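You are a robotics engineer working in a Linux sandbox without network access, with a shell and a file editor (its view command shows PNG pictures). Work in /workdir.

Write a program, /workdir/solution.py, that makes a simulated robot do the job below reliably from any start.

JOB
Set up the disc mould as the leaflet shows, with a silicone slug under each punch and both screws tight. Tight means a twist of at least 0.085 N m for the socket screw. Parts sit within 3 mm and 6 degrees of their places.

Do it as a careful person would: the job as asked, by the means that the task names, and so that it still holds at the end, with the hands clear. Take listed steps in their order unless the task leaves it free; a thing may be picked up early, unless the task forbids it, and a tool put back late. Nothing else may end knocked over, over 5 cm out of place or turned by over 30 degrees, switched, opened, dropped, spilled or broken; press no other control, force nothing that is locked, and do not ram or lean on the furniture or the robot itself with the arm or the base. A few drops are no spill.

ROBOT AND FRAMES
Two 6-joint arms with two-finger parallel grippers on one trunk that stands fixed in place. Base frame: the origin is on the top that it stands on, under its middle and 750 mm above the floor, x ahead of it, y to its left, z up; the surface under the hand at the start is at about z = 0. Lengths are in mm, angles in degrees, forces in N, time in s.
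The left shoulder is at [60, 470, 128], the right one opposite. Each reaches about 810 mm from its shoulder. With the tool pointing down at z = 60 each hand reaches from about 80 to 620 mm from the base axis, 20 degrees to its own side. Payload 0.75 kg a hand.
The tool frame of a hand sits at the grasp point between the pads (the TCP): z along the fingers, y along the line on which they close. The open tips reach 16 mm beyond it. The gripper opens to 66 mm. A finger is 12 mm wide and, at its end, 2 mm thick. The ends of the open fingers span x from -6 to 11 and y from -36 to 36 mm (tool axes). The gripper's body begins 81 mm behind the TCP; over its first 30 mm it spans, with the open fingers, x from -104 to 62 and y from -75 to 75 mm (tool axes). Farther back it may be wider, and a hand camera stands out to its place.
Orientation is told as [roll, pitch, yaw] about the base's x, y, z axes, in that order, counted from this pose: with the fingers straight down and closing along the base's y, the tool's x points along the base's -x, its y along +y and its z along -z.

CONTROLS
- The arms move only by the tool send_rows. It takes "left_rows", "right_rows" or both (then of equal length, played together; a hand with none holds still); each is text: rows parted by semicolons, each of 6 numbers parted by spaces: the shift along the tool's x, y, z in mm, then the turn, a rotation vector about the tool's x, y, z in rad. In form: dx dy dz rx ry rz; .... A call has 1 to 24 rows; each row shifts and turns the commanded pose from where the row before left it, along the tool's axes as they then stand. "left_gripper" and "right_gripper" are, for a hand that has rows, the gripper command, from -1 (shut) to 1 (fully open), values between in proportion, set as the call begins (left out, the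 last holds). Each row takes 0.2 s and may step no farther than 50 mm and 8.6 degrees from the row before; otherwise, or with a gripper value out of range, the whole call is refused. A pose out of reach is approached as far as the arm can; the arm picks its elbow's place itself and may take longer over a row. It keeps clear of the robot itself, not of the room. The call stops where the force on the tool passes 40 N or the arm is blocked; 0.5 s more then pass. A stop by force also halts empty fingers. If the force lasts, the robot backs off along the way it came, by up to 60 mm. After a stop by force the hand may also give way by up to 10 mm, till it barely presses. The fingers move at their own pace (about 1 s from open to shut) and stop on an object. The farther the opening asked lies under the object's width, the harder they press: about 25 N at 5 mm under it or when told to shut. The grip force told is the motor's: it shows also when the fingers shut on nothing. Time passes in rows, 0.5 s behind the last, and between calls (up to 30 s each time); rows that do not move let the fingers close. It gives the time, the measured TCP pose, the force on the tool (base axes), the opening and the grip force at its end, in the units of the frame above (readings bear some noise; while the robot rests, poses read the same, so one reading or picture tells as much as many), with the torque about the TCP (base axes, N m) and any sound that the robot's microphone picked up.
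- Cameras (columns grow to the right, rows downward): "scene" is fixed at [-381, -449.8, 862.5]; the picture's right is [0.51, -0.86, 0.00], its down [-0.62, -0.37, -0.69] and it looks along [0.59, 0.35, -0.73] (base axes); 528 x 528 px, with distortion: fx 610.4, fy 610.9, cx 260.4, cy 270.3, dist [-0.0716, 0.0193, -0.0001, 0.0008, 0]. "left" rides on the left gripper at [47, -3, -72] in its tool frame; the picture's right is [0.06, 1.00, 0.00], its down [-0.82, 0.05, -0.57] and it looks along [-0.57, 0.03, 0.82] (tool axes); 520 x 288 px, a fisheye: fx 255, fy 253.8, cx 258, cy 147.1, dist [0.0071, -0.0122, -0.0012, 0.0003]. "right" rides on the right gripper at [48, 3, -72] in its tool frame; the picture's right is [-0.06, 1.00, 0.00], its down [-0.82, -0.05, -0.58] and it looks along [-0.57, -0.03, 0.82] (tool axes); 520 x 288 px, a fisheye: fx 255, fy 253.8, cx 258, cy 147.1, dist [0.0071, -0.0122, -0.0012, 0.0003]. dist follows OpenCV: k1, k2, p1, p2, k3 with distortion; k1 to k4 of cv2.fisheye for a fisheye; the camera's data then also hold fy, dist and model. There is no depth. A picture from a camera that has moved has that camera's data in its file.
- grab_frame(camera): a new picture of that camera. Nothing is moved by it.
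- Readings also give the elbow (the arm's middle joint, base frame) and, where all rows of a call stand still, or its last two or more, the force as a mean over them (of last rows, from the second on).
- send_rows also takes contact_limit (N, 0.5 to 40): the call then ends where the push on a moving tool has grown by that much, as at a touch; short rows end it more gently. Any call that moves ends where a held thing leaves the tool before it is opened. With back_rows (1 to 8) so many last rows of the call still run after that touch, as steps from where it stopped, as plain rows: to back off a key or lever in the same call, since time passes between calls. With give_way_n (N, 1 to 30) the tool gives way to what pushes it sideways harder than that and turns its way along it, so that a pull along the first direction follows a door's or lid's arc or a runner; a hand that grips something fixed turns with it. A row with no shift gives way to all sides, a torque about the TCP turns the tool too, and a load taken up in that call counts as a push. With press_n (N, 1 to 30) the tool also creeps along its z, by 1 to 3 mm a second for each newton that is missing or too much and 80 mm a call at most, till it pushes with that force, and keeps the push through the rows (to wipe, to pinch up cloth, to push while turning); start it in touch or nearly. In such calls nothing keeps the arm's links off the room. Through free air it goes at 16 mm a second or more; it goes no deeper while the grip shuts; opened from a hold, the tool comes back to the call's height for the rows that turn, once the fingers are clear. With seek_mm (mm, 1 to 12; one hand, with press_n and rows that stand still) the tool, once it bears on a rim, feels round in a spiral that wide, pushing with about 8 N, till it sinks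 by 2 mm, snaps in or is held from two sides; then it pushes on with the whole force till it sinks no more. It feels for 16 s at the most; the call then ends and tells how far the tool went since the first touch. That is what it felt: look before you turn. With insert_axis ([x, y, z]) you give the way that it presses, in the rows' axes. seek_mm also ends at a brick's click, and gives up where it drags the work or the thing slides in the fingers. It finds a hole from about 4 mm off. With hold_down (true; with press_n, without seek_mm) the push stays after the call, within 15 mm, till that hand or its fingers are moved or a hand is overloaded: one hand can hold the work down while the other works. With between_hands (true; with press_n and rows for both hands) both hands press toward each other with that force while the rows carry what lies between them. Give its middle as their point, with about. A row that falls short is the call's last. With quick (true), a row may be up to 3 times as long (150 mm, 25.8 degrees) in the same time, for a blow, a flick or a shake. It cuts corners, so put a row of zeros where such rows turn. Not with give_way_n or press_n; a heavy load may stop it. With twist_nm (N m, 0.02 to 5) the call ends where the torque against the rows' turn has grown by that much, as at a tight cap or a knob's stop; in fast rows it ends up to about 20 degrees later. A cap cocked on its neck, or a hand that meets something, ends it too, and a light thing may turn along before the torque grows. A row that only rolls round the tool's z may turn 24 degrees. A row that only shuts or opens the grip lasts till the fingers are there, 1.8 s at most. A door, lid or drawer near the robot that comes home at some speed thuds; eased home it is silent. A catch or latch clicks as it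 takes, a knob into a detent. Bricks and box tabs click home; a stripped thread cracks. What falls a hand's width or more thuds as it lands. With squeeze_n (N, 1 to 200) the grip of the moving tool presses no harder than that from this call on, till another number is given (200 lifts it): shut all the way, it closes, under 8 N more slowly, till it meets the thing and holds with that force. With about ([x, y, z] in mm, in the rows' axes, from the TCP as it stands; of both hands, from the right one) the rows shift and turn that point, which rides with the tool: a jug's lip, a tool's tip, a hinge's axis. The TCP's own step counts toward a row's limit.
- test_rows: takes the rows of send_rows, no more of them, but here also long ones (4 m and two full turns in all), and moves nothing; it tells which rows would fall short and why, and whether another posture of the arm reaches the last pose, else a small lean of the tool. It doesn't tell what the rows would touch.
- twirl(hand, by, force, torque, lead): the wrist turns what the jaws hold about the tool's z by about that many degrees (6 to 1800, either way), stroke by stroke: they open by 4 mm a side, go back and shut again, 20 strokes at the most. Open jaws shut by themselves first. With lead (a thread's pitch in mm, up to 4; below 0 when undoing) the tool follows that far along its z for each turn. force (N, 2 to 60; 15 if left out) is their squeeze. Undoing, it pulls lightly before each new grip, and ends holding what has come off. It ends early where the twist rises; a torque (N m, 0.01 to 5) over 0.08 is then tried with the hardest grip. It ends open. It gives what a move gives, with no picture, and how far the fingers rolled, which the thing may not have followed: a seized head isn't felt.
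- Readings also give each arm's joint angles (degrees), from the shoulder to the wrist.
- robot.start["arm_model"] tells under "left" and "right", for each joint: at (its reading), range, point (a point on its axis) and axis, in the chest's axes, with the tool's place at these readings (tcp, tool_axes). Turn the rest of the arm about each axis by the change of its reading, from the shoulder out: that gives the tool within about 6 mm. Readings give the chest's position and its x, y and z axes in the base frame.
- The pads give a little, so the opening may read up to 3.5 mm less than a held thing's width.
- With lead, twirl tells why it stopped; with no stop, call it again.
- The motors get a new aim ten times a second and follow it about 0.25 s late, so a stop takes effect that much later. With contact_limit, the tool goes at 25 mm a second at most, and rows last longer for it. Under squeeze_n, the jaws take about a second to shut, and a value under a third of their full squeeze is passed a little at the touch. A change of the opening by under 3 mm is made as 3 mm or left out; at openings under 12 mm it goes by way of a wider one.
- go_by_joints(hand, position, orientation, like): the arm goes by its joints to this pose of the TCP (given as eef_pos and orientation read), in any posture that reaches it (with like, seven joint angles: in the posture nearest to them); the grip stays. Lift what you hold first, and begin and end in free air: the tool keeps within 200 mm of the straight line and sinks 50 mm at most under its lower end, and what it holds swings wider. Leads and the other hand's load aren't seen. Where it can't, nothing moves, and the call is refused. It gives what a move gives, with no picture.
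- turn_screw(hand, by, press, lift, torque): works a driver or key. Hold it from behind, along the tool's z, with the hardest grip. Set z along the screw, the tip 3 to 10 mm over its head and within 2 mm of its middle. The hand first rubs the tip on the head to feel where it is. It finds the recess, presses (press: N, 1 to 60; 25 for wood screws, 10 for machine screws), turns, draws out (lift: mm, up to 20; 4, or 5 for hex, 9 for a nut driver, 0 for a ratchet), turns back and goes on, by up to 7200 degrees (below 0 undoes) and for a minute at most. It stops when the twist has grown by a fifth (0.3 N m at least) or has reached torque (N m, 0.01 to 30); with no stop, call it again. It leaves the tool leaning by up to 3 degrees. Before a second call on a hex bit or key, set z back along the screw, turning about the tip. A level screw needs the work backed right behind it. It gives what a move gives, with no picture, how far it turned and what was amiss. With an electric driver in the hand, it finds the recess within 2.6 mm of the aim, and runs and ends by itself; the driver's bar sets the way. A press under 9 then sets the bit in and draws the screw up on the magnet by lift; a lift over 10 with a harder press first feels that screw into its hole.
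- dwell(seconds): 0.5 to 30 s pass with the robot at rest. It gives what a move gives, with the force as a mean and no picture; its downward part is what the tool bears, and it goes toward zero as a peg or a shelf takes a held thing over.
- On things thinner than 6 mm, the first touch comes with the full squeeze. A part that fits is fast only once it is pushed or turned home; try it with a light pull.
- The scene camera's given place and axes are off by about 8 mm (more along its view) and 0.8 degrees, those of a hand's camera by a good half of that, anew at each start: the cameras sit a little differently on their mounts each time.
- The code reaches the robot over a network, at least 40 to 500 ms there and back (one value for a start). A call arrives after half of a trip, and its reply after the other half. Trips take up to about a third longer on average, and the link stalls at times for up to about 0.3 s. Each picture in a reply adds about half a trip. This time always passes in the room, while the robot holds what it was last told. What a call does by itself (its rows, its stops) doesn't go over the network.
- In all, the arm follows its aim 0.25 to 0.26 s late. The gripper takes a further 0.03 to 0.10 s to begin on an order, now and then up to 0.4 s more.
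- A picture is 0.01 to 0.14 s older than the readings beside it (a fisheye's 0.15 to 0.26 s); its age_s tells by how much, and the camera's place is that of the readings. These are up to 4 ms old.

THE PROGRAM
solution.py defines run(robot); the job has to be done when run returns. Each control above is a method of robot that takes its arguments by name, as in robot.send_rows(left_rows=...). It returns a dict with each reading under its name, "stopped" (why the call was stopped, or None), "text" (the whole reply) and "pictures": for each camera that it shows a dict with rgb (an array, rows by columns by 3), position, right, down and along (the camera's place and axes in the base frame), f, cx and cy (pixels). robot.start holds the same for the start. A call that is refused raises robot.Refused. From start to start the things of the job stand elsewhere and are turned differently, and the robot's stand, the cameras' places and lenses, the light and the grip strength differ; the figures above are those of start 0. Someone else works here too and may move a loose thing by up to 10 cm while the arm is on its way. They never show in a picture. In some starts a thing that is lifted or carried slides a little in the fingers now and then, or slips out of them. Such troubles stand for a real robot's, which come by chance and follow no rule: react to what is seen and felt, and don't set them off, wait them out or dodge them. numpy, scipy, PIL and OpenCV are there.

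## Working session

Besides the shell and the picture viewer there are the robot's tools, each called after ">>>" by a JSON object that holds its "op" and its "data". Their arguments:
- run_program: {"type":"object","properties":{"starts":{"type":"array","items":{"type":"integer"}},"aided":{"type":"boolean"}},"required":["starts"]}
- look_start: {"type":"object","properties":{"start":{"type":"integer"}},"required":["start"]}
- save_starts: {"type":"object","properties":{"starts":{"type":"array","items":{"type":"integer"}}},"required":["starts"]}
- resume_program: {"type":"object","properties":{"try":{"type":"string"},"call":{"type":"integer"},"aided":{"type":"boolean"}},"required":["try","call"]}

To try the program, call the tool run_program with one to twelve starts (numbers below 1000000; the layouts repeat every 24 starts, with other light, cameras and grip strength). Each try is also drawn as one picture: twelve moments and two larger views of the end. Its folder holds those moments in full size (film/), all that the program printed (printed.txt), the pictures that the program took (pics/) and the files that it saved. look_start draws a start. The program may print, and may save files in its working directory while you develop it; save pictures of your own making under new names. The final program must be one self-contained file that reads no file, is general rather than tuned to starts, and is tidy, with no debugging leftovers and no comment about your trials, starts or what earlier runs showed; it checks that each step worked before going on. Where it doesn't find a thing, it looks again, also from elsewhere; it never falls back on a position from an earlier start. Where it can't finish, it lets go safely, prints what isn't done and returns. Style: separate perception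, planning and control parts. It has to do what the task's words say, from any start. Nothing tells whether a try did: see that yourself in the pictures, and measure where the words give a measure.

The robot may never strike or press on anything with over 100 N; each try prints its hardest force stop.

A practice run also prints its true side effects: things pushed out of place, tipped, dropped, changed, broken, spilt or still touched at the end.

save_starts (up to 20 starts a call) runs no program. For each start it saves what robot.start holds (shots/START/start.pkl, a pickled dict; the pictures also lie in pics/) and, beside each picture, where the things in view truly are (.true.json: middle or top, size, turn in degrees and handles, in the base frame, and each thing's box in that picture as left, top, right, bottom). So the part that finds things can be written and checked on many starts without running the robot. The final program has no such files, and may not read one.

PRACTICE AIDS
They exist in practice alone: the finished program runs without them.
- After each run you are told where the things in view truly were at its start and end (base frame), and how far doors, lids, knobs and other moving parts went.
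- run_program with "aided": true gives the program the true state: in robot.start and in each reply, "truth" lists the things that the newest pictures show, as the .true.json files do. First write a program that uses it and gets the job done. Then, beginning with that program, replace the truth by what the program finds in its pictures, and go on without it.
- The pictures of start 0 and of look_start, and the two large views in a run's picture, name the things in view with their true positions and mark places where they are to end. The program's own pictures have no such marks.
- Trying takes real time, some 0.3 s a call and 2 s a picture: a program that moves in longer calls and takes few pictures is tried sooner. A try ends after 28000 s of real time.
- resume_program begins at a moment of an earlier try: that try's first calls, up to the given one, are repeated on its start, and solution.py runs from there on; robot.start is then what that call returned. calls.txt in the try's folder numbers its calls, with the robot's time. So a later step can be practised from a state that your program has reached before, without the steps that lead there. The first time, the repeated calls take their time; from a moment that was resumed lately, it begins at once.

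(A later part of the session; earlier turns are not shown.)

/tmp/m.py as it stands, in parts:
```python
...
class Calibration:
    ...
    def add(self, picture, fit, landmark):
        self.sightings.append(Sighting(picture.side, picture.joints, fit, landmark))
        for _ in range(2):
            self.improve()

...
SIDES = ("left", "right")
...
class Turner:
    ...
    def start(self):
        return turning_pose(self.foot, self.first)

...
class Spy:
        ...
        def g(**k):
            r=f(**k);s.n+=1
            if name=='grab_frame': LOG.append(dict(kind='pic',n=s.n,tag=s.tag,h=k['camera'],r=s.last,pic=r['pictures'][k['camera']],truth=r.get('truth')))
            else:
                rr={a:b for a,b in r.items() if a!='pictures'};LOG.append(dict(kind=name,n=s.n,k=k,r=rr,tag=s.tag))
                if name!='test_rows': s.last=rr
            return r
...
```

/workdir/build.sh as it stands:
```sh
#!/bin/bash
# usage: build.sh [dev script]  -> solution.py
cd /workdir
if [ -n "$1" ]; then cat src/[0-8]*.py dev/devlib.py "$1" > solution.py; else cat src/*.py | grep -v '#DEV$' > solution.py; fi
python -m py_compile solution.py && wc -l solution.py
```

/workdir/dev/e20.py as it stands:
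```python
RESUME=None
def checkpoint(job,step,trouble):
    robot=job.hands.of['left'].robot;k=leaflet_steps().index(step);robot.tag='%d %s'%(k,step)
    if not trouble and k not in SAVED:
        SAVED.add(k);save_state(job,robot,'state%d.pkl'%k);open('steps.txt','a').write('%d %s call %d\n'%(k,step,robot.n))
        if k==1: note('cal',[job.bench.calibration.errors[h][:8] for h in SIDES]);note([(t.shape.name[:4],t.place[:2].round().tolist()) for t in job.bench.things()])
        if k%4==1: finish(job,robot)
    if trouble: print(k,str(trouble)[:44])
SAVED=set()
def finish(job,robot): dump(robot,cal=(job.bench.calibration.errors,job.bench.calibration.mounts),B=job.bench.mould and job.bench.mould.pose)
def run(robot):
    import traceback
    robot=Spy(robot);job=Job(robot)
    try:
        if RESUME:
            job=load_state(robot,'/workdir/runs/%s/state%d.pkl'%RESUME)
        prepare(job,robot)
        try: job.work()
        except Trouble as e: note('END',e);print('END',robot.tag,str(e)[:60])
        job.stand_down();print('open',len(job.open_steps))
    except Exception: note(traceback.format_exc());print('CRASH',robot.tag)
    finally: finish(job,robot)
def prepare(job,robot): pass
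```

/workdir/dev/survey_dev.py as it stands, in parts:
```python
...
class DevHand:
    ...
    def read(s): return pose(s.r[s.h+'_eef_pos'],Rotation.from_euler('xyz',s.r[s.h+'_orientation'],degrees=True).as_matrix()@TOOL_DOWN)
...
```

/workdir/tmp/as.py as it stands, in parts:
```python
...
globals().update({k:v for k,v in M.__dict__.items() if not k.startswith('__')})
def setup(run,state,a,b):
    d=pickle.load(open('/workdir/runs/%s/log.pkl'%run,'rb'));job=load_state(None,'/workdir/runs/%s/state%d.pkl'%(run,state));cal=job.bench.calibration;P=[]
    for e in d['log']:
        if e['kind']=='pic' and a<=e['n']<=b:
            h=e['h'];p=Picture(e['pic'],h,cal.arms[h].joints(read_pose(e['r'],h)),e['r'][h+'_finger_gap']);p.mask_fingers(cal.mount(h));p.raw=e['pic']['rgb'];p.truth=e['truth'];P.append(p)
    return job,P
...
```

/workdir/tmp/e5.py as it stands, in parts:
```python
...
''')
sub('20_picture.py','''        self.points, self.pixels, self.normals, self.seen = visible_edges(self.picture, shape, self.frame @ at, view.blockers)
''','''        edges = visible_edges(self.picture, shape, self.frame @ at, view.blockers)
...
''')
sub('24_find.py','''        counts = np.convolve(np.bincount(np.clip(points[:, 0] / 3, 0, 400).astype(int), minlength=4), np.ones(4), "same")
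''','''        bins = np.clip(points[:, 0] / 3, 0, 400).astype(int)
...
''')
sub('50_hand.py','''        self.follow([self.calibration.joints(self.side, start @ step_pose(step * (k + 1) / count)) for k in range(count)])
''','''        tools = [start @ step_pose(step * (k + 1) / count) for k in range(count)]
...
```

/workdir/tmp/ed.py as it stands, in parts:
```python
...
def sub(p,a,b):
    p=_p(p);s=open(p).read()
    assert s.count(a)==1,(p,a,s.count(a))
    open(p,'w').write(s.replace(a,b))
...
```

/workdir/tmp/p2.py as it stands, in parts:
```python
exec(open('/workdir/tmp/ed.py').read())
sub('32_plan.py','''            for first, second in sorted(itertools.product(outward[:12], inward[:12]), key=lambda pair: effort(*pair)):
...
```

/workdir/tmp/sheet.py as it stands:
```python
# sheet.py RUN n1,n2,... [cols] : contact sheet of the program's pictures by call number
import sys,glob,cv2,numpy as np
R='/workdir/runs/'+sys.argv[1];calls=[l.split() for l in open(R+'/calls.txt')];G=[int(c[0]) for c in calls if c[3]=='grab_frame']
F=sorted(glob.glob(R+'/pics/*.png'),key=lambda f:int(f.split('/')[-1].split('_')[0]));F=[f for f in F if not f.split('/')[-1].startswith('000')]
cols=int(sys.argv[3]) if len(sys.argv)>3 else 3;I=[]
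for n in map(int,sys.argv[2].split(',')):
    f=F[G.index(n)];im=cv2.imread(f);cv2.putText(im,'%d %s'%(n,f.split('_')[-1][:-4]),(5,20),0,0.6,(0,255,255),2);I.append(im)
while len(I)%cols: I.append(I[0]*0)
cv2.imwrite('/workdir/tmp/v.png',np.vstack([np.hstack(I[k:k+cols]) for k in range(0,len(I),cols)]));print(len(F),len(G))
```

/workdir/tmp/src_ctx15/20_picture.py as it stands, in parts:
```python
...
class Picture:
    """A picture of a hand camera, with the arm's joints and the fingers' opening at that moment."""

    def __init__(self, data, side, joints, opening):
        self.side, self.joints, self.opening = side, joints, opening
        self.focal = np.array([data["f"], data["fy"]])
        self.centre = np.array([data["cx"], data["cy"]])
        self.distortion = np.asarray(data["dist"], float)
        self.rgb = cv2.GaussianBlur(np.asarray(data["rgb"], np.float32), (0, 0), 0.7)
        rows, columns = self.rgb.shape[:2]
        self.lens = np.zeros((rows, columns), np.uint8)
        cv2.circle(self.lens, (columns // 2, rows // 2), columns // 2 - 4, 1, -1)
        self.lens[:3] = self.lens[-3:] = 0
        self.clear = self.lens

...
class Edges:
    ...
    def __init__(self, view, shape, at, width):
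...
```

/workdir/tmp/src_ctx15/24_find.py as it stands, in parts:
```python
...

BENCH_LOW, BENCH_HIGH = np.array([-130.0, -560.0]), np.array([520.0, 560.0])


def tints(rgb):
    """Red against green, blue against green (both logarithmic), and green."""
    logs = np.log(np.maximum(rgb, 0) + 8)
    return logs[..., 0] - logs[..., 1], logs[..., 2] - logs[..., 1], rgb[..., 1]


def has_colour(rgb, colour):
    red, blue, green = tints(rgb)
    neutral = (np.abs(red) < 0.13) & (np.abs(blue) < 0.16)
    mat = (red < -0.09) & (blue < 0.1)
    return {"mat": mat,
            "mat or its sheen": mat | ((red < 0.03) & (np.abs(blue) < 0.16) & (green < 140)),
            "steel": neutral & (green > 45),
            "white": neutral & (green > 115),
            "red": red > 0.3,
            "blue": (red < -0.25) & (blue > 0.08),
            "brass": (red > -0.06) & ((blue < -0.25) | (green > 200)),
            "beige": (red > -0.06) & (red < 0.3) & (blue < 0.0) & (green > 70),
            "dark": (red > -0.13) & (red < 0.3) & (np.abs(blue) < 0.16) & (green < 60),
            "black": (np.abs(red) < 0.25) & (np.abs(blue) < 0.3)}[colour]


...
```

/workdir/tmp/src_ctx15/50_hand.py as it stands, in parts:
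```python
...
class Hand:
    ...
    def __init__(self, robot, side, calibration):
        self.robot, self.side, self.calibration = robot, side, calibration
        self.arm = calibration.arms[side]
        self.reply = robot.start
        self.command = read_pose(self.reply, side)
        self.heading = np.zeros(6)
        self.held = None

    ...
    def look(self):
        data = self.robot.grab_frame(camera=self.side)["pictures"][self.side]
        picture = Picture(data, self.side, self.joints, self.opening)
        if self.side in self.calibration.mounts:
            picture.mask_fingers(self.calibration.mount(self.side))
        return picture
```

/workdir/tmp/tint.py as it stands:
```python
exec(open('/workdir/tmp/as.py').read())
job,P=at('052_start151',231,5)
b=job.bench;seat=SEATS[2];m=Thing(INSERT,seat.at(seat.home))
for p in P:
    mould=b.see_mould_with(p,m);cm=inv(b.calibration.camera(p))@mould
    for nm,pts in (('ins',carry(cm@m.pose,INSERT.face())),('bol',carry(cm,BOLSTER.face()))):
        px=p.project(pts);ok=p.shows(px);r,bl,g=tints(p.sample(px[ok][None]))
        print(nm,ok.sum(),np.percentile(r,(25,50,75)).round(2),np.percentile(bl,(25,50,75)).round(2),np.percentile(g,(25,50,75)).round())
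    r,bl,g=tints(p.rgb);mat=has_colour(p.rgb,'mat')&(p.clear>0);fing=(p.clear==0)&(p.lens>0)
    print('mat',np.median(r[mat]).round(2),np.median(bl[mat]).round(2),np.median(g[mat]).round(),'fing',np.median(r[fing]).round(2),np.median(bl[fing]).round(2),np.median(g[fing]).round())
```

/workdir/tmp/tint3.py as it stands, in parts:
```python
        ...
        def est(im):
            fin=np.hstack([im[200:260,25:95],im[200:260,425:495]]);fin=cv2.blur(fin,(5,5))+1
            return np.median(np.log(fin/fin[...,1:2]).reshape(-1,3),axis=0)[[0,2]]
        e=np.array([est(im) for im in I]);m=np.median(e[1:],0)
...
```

View /workdir/tmp/v.png

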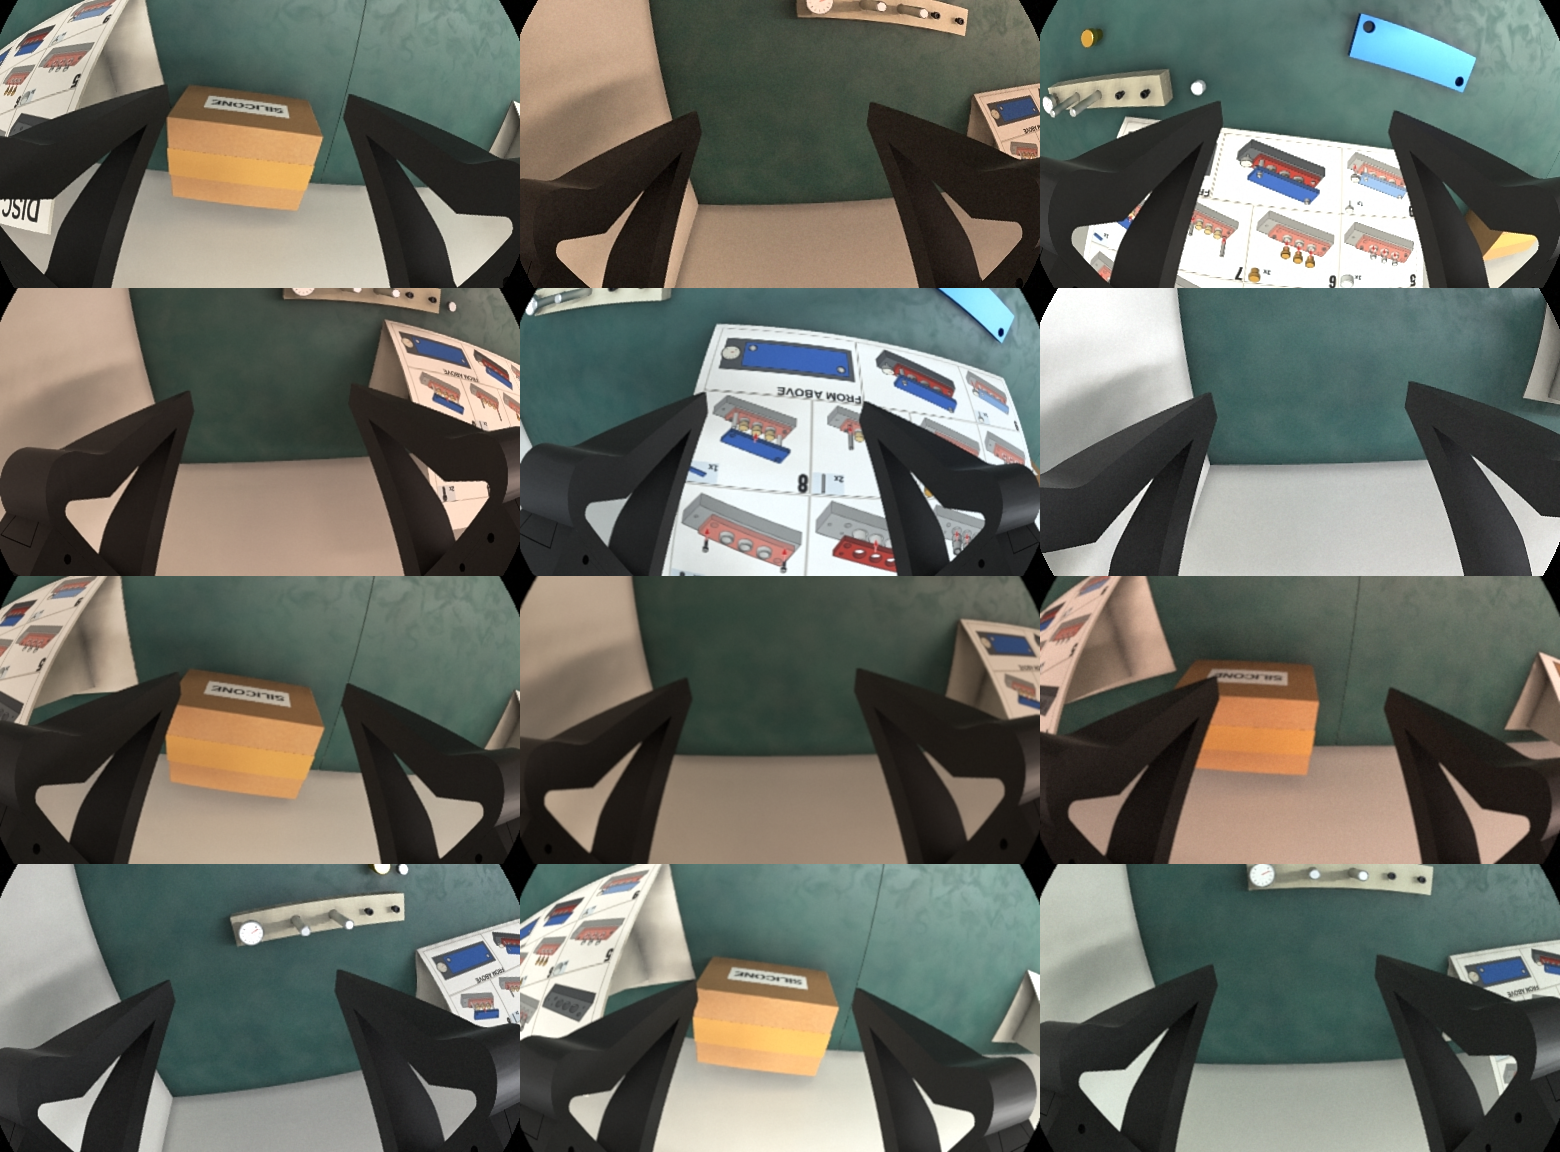

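```bash
cd /workdir; python - <<'E'
import re
s=open('tmp/tint3.py').read()
s=s.replace("""fin=np.hstack([im[200:260,25:95],im[200:260,425:495]]);fin=cv2.blur(fin,(5,5))+1
            return np.median(np.log(fin/fin[...,1:2]).reshape(-1,3),axis=0)[[0,2]]""","""c=cv2.blur(np.hstack([im[200:265,30:140],im[200:265,380:490]]),(5,5)).reshape(-1,3);f=c[c[:,1]<=np.median(c[:,1])].mean(0)+1
            return np.log(f/f[1])[[0,2]]""")
open('tmp/tint4.py','w').write(s)
E
python tmp/tint4.py 2>/dev/null; cat tmp/smoke.py | head -40; grep -n "def save_state" -A22 dev/devlib.py
```

```text
258
start left  e0r e0b  mr mb  mat-e0  mat-m
[[  0.      0.     -0.054  -0.213  -0.053  -0.242  -0.35   -0.018  -0.359  -0.016]
 [  4.1     0.     -0.035  -0.175  -0.033  -0.185  -0.332  -0.014  -0.343  -0.011]
 [ 43.7     0.     -0.008  -0.14   -0.007  -0.15   -0.321  -0.008  -0.327  -0.006]
 [ 95.      0.5     0.043  -0.082   0.043  -0.087  -0.295   0.004  -0.297   0.008]
 [146.3     1.      0.095  -0.029   0.095  -0.03   -0.275   0.02   -0.272   0.027]
 [156.86    1.      0.14   -0.      0.139  -0.006  -0.266   0.031  -0.265   0.043]
 [159.      1.      0.232   0.021   0.241   0.021  -0.26    0.041  -0.258   0.062]]
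[[ 56.      0.      0.232  -0.213   0.241  -0.242  -0.35    0.034  -0.359   0.062]
 [151.      1.      0.223  -0.15    0.205  -0.126  -0.324   0.041  -0.306   0.017]
 [ 78.      0.      0.188  -0.14    0.199  -0.159  -0.333   0.017  -0.344   0.036]
 [133.      0.      0.165  -0.167   0.171  -0.179  -0.339   0.02   -0.345   0.032]
 [116.      0.      0.141  -0.156   0.151  -0.189  -0.318   0.009  -0.328   0.041]
 [ 45.      1.      0.148  -0.176   0.14   -0.156  -0.303   0.032  -0.295   0.012]]
# kinematic mock: runs solution.py against the logged pictures of a run. usage: smoke.py RUN [max calls]
import sys,os,pickle,time,numpy as np
src=open('/workdir/solution.py').read();import types;M=types.ModuleType('solution');sys.modules['solution']=M;exec(compile(src,'solution.py','exec'),M.__dict__)
d=pickle.load(open('/workdir/runs/%s/log.pkl'%sys.argv[1],'rb'));MAX=int(sys.argv[2]) if len(sys.argv)>2 else 10**9
os.makedirs('/tmp/smoke',exist_ok=True);os.chdir('/tmp/smoke')
ARM={h:M.Arm(h) for h in M.SIDES};P=[e for e in d['log'] if e['kind']=='pic']
for e in P: e['j']=ARM[e['h']].joints(M.read_pose(e['r'],e['h']))
class Done(BaseException): pass
class R:
    class Refused(Exception): pass
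    def __init__(s): s.start=d['start'];s.r={k:v for k,v in s.start.items() if k!='pictures'};s.cmd={h:M.read_pose(s.r,h) for h in M.SIDES};s.n=0
    def hand(s,h):
        f=sys._getframe()
        while f and not isinstance(f.f_locals.get('self'),M.Hand): f=f.f_back
        return f.f_locals['self']
    def step(s):
        f=sys._getframe()
        while f and 'step' not in f.f_locals or (f and not isinstance(f.f_locals['step'],M.Step)): f=f.f_back
        return M.leaflet_steps().index(f.f_locals['step']) if f else 99
    def reply(s,h):
        s.n+=1
        if s.n>MAX: raise Done
        H=s.hand(h);j=ARM[h].joints(s.cmd[h]);q=j-(ARM[h].joints(H.command_for(j))-j);T=ARM[h].tool(q);s.r=dict(s.r,stopped=None)
        s.r[h+'_eef_pos']=T[:3,3].tolist();s.r[h+'_orientation']=M.Rotation.from_matrix(T[:3,:3]@M.TOOL_DOWN).as_euler('xyz',degrees=True).tolist();return s.r
    def send_rows(s,**k):
        h='left' if 'left_rows' in k else 'right'
        for row in k[h+'_rows'].split(';'):
            v=np.array(row.split(),float);assert np.linalg.norm(v[:3])<=50*(1+2*k.get('quick',0)) and np.linalg.norm(v[3:])<=.1501*(1+2*k.get('quick',0)),v
            s.cmd[h]=s.cmd[h]@M.step_pose(v)
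        r=s.reply(h)
        if h+'_gripper' in k:
            g=k[h+'_gripper'];f=sys._getframe()
            while f and f.f_code.co_name not in('grip','stroke'): f=f.f_back
            r[h+'_finger_gap']=33*(g+1) if g>-1 else (f.f_locals.get('width',9)-.7 if f else 0);r[h+'_gripper_force']=30*(g==-1)
        if 'twist_nm' in k: r['stopped']='the torque grew'
        return r
    def go_by_joints(s,hand,position,orientation,like):
        s.cmd[hand]=M.read_pose({hand+'_eef_pos':position,hand+'_orientation':orientation},hand);return s.reply(hand)
    def grab_frame(s,camera):
        j=ARM[camera].joints(M.read_pose(s.r,camera));k=s.step();s.n+=1
34:def save_state(F,robot,name):
35-    ids={id(v):k for k,v in {**_fixed(),**CLASSES()}.items()};ids[id(robot)]='robot'
36-    class P(pickle.Pickler):
37-        def persistent_id(s,o): return ids.get(id(o))
38-    with open(name,'wb') as f:P(f).dump(F)
39-def load_state(robot,name):
40-    d={**_fixed(),**CLASSES(),'robot':robot}
41-    class U(pickle.Unpickler):
42-        def persistent_load(s,k): return d[k]
43-    return U(open(name,'rb')).load()
44-def true_play():
45-    T={t['name']:t for t in next((e['truth'] for e in LOG[::-1] if e['kind']=='pic'),None) or []}
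46-    if 'mould bolster' in T and 'press plate' in T: return carry(inv(tpose(T['mould bolster'])),T['press plate']['centre'])[:2]+(12,0)
```

```bash
cd /workdir; cat > tmp/p3.py <<'E'
exec(open('/workdir/tmp/ed.py').read())
sub('20_picture.py','''    def __init__(self, data, side, joints, opening):''','''    def __init__(self, data, side, joints, opening, gains):''')
sub('20_picture.py','''        self.rgb = cv2.GaussianBlur(np.asarray(data["rgb"], np.float32), (0, 0), 0.7)''','''        balanced = np.minimum(np.asarray(data["rgb"]) * gains, 255 * gains.min())
        self.rgb = cv2.GaussianBlur(balanced.astype(np.float32), (0, 0), 0.7)''')
sub('24_find.py','''def has_colour(rgb, colour):''','''def white_balance(data):
    """Gains for red, green and blue that undo a camera's colour cast. The open fingers serve as a grey card."""
    low = np.asarray(data["rgb"], np.float32)[200:265]
    corners = cv2.blur(np.hstack([low[:, 30:140], low[:, -140:-30]]), (5, 5)).reshape(-1, 3)
    red, blue, _ = tints(corners[corners[:, 1] <= np.median(corners[:, 1])].mean(0))
    return np.exp([FINGER_TINTS[0] - red, 0, FINGER_TINTS[1] - blue])


def has_colour(rgb, colour):''')
sub('24_find.py','''np.array([520.0, 560.0])
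''','''np.array([520.0, 560.0])
FINGER_TINTS = (0.03, -0.06)   # in lamplight, to a camera without a cast
''')
sub('50_hand.py','''        self.reply = robot.start
''','''        self.reply, self.gains = robot.start, white_balance(robot.start["pictures"][side])
''')
sub('50_hand.py','Picture(data, self.side, self.joints, self.opening)','Picture(data, self.side, self.joints, self.opening, self.gains)')
E
python tmp/p3.py; sed -i "s/e\['r'\]\[h+'_finger_gap'\])/e['r'][h+'_finger_gap'],WB(d,h))/g" tmp/as.py; sed -i "s/^def setup/def WB(d,h): return white_balance(d['start']['pictures'][h]) if not os.environ.get('NOWB') else np.ones(3)\ndef setup/" tmp/as.py; python tmp/tint.py 2>&1 | grep -v group | head -6
cat > tmp/tint5.py <<'E'
exec(open('/workdir/tmp/as.py').read())
rows=[];seen=set()
for R in sorted(glob.glob('/workdir/runs/0[345]*')):
    for side in SIDES:
        s=int(R.split('start')[-1])
        F=sorted([f for f in glob.glob(R+'/pics/*_%s.png'%side)],key=lambda f:int(f.split('/')[-1].split('_')[0]))[:9]
        if R.split('/')[-1][:3] not in('032','033','034','037','038','039','041','042','043','044','047','048','049','050','051') or len(F)<9 or (s,side) in seen: continue
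        seen.add((s,side));I=np.array([cv2.imread(f)[...,::-1] for f in F]);g=white_balance({'rgb':I[0]})
        out=[]
        for gg in (np.ones(3),g):
            B=cv2.blur(np.minimum(I[1:,20:100,120:400].reshape(-1,280,3)*gg,255*gg.min()),(5,5));r,b,_=tints(B)
            if gg is not g: mat=(r<np.median(r)+0.06)&(np.abs(b-np.median(b))<0.06)
            out+=[np.median(r[mat]),np.median(b[mat])]
        rows.append((*g[[0,2]],*out))
np.set_printoptions(precision=3,suppress=True,linewidth=160);print('gains r b | mat raw | mat balanced');print(np.percentile(rows,(0,2,10,50,90,98,100),axis=0))
E
python tmp/tint5.py
```

```text
ins 16 [-0.01 -0.    0.  ] [-0.02 -0.02 -0.01] [132. 148. 154.]
bol 20 [-0.03 -0.02 -0.02] [0.02 0.03 0.04] [78. 84. 98.]
mat -0.29 -0.07 84.0 fing 0.02 -0.06 34.0
ins 16 [-0.01 -0.    0.01] [-0.02 -0.02 -0.01] [160. 170. 174.]
bol 20 [-0.04 -0.03 -0.03] [0.04 0.05 0.06] [103. 117. 127.]
mat -0.29 -0.06 99.0 fing 0.02 -0.05 41.0
gains r b | mat raw | mat balanced
[[ 0.853  0.925 -0.327 -0.165 -0.278 -0.079]
 [ 0.916  0.942 -0.302 -0.141 -0.269 -0.076]
 [ 0.95   0.964 -0.283 -0.117 -0.263 -0.072]
 [ 0.994  1.007 -0.241 -0.073 -0.243 -0.067]
 [ 1.037  1.056 -0.198 -0.03  -0.226 -0.058]
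 [ 1.062  1.085 -0.168 -0.01  -0.22  -0.053]
 [ 1.077  1.112 -0.096  0.006 -0.216 -0.05 ]]
```

```bash
cd /workdir; python - <<'E'
for s in range(148,160):
    C=[l.split() for l in open('runs/051_start%d/calls.txt'%s)]
    print(s,len(C),sum(c[3]=='grab_frame' for c in C),[(int(b[0]),int(float(b[1])-float(a[1]))) for a,b in zip(C,C[1:]) if float(b[1])-float(a[1])>19][:22])
E
grep -v -E "send_rows$|go_by_joints$|grab_frame$" runs/051_start15[2389]/calls.txt | head
```

```text
148 1155 146 [(55, 30), (83, 31), (1044, 24)]
149 1200 144 [(55, 30), (83, 31)]
150 1110 142 [(55, 28), (83, 31)]
151 2163 403 [(55, 31), (83, 31), (105, 31), (245, 31), (259, 22), (298, 31), (392, 31), (406, 31), (445, 27), (458, 31), (494, 27), (724, 31), (762, 31), (909, 28), (922, 26), (963, 31), (998, 31), (1012, 31), (1067, 31), (1105, 31), (1118, 29), (1169, 22)]
152 1405 145 [(55, 29), (83, 31)]
153 1480 154 [(55, 28), (83, 31)]
154 1092 138 [(55, 31), (83, 31)]
155 1264 144 [(55, 29), (83, 31)]
156 1150 142 [(55, 30), (83, 31)]
157 1134 141 [(55, 31), (83, 31)]
158 1395 146 [(55, 31), (83, 31)]
159 1393 151 [(55, 31), (83, 31), (1097, 31)]
```

```bash
cd /workdir; for x in "159 1040 1150" "148 1000 1090" "153 1 1480"; do set -- $x; awk -v a=$2 -v b=$3 '$1>=a && $1<=b && $4=="grab_frame"{printf "%s ",$1}' runs/051_start$1/calls.txt; echo; done; python tmp/sheet.py 051_start159 $(awk '$1>=1060 && $1<=1150 && $4=="grab_frame"{printf "%s,",$1}' runs/051_start159/calls.txt | sed 's/,$//') 4; python -c "
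import cv2;im=cv2.imread('/workdir/tmp/v.png');cv2.imwrite('/workdir/tmp/v.png',cv2.resize(im,None,fx=.7,fy=.7,interpolation=cv2.INTER_AREA))"
```

```text
1040 1042 1054 1074 1078 1086 1089 1092 1096 1100 1102 1109 1112 1114 1129 1134 1136 1143 1146 1148 
1010 1016 1018 1033 1036 1039 1043 1048 1050 1058 1061 1064 
7 10 13 16 19 22 25 28 33 36 39 42 45 48 51 54 57 60 63 67 72 75 78 82 87 89 97 100 102 126 130 132 137 140 142 155 177 181 183 192 195 197 219 223 225 235 238 241 263 269 271 280 283 285 320 347 352 354 363 366 368 391 421 426 463 475 522 570 616 675 680 723 754 819 870 916 963 968 970 978 981 983 998 1011 1025 1029 1031 1036 1039 1041 1056 1060 1062 1068 1086 1088 1095 1098 1100 1113 1117 1119 1126 1129 1131 1146 1150 1152 1159 1163 1165 1181 1200 1204 1206 1216 1219 1221 1235 1239 1241 1251 1254 1256 1281 1285 1287 1292 1295 1297 1322 1328 1330 1339 1342 1345 1358 1387 1395 1398 1401 1404 1410 1412 1430 1433 1436 1439 1444 1446 1452 1455 1457 1476 
151 151
```

View /workdir/tmp/v.png

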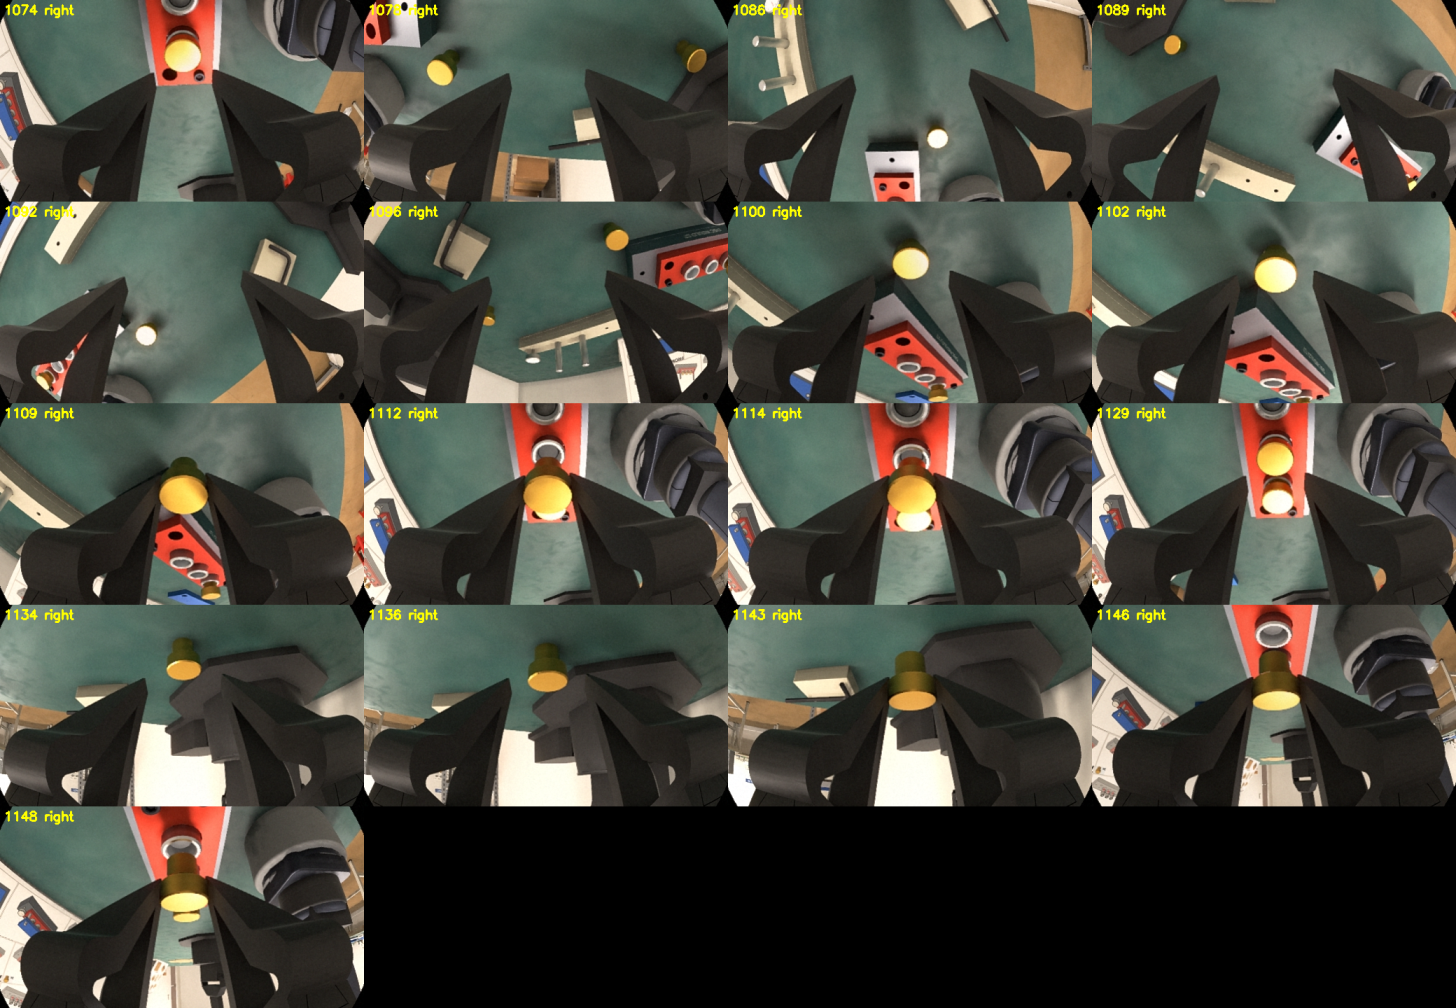

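```bash
cd /workdir; ./build.sh dev/e20.py; timeout 400 python tmp/smoke.py 037_start54 130 | tail -3; ./build.sh; awk 'length>120' solution.py | wc -l; grep -c -E "note\(|#DEV|checkpoint|true_of|true_play" solution.py; cp solution.py tmp/final_d.py
```

```text
3293 solution.py
  82 == set in the insert at (24.0, 0.0) 
 118 == set in the insert at (-12.0, 0.0) 
calls 131 72 s
3202 solution.py
0
0
```

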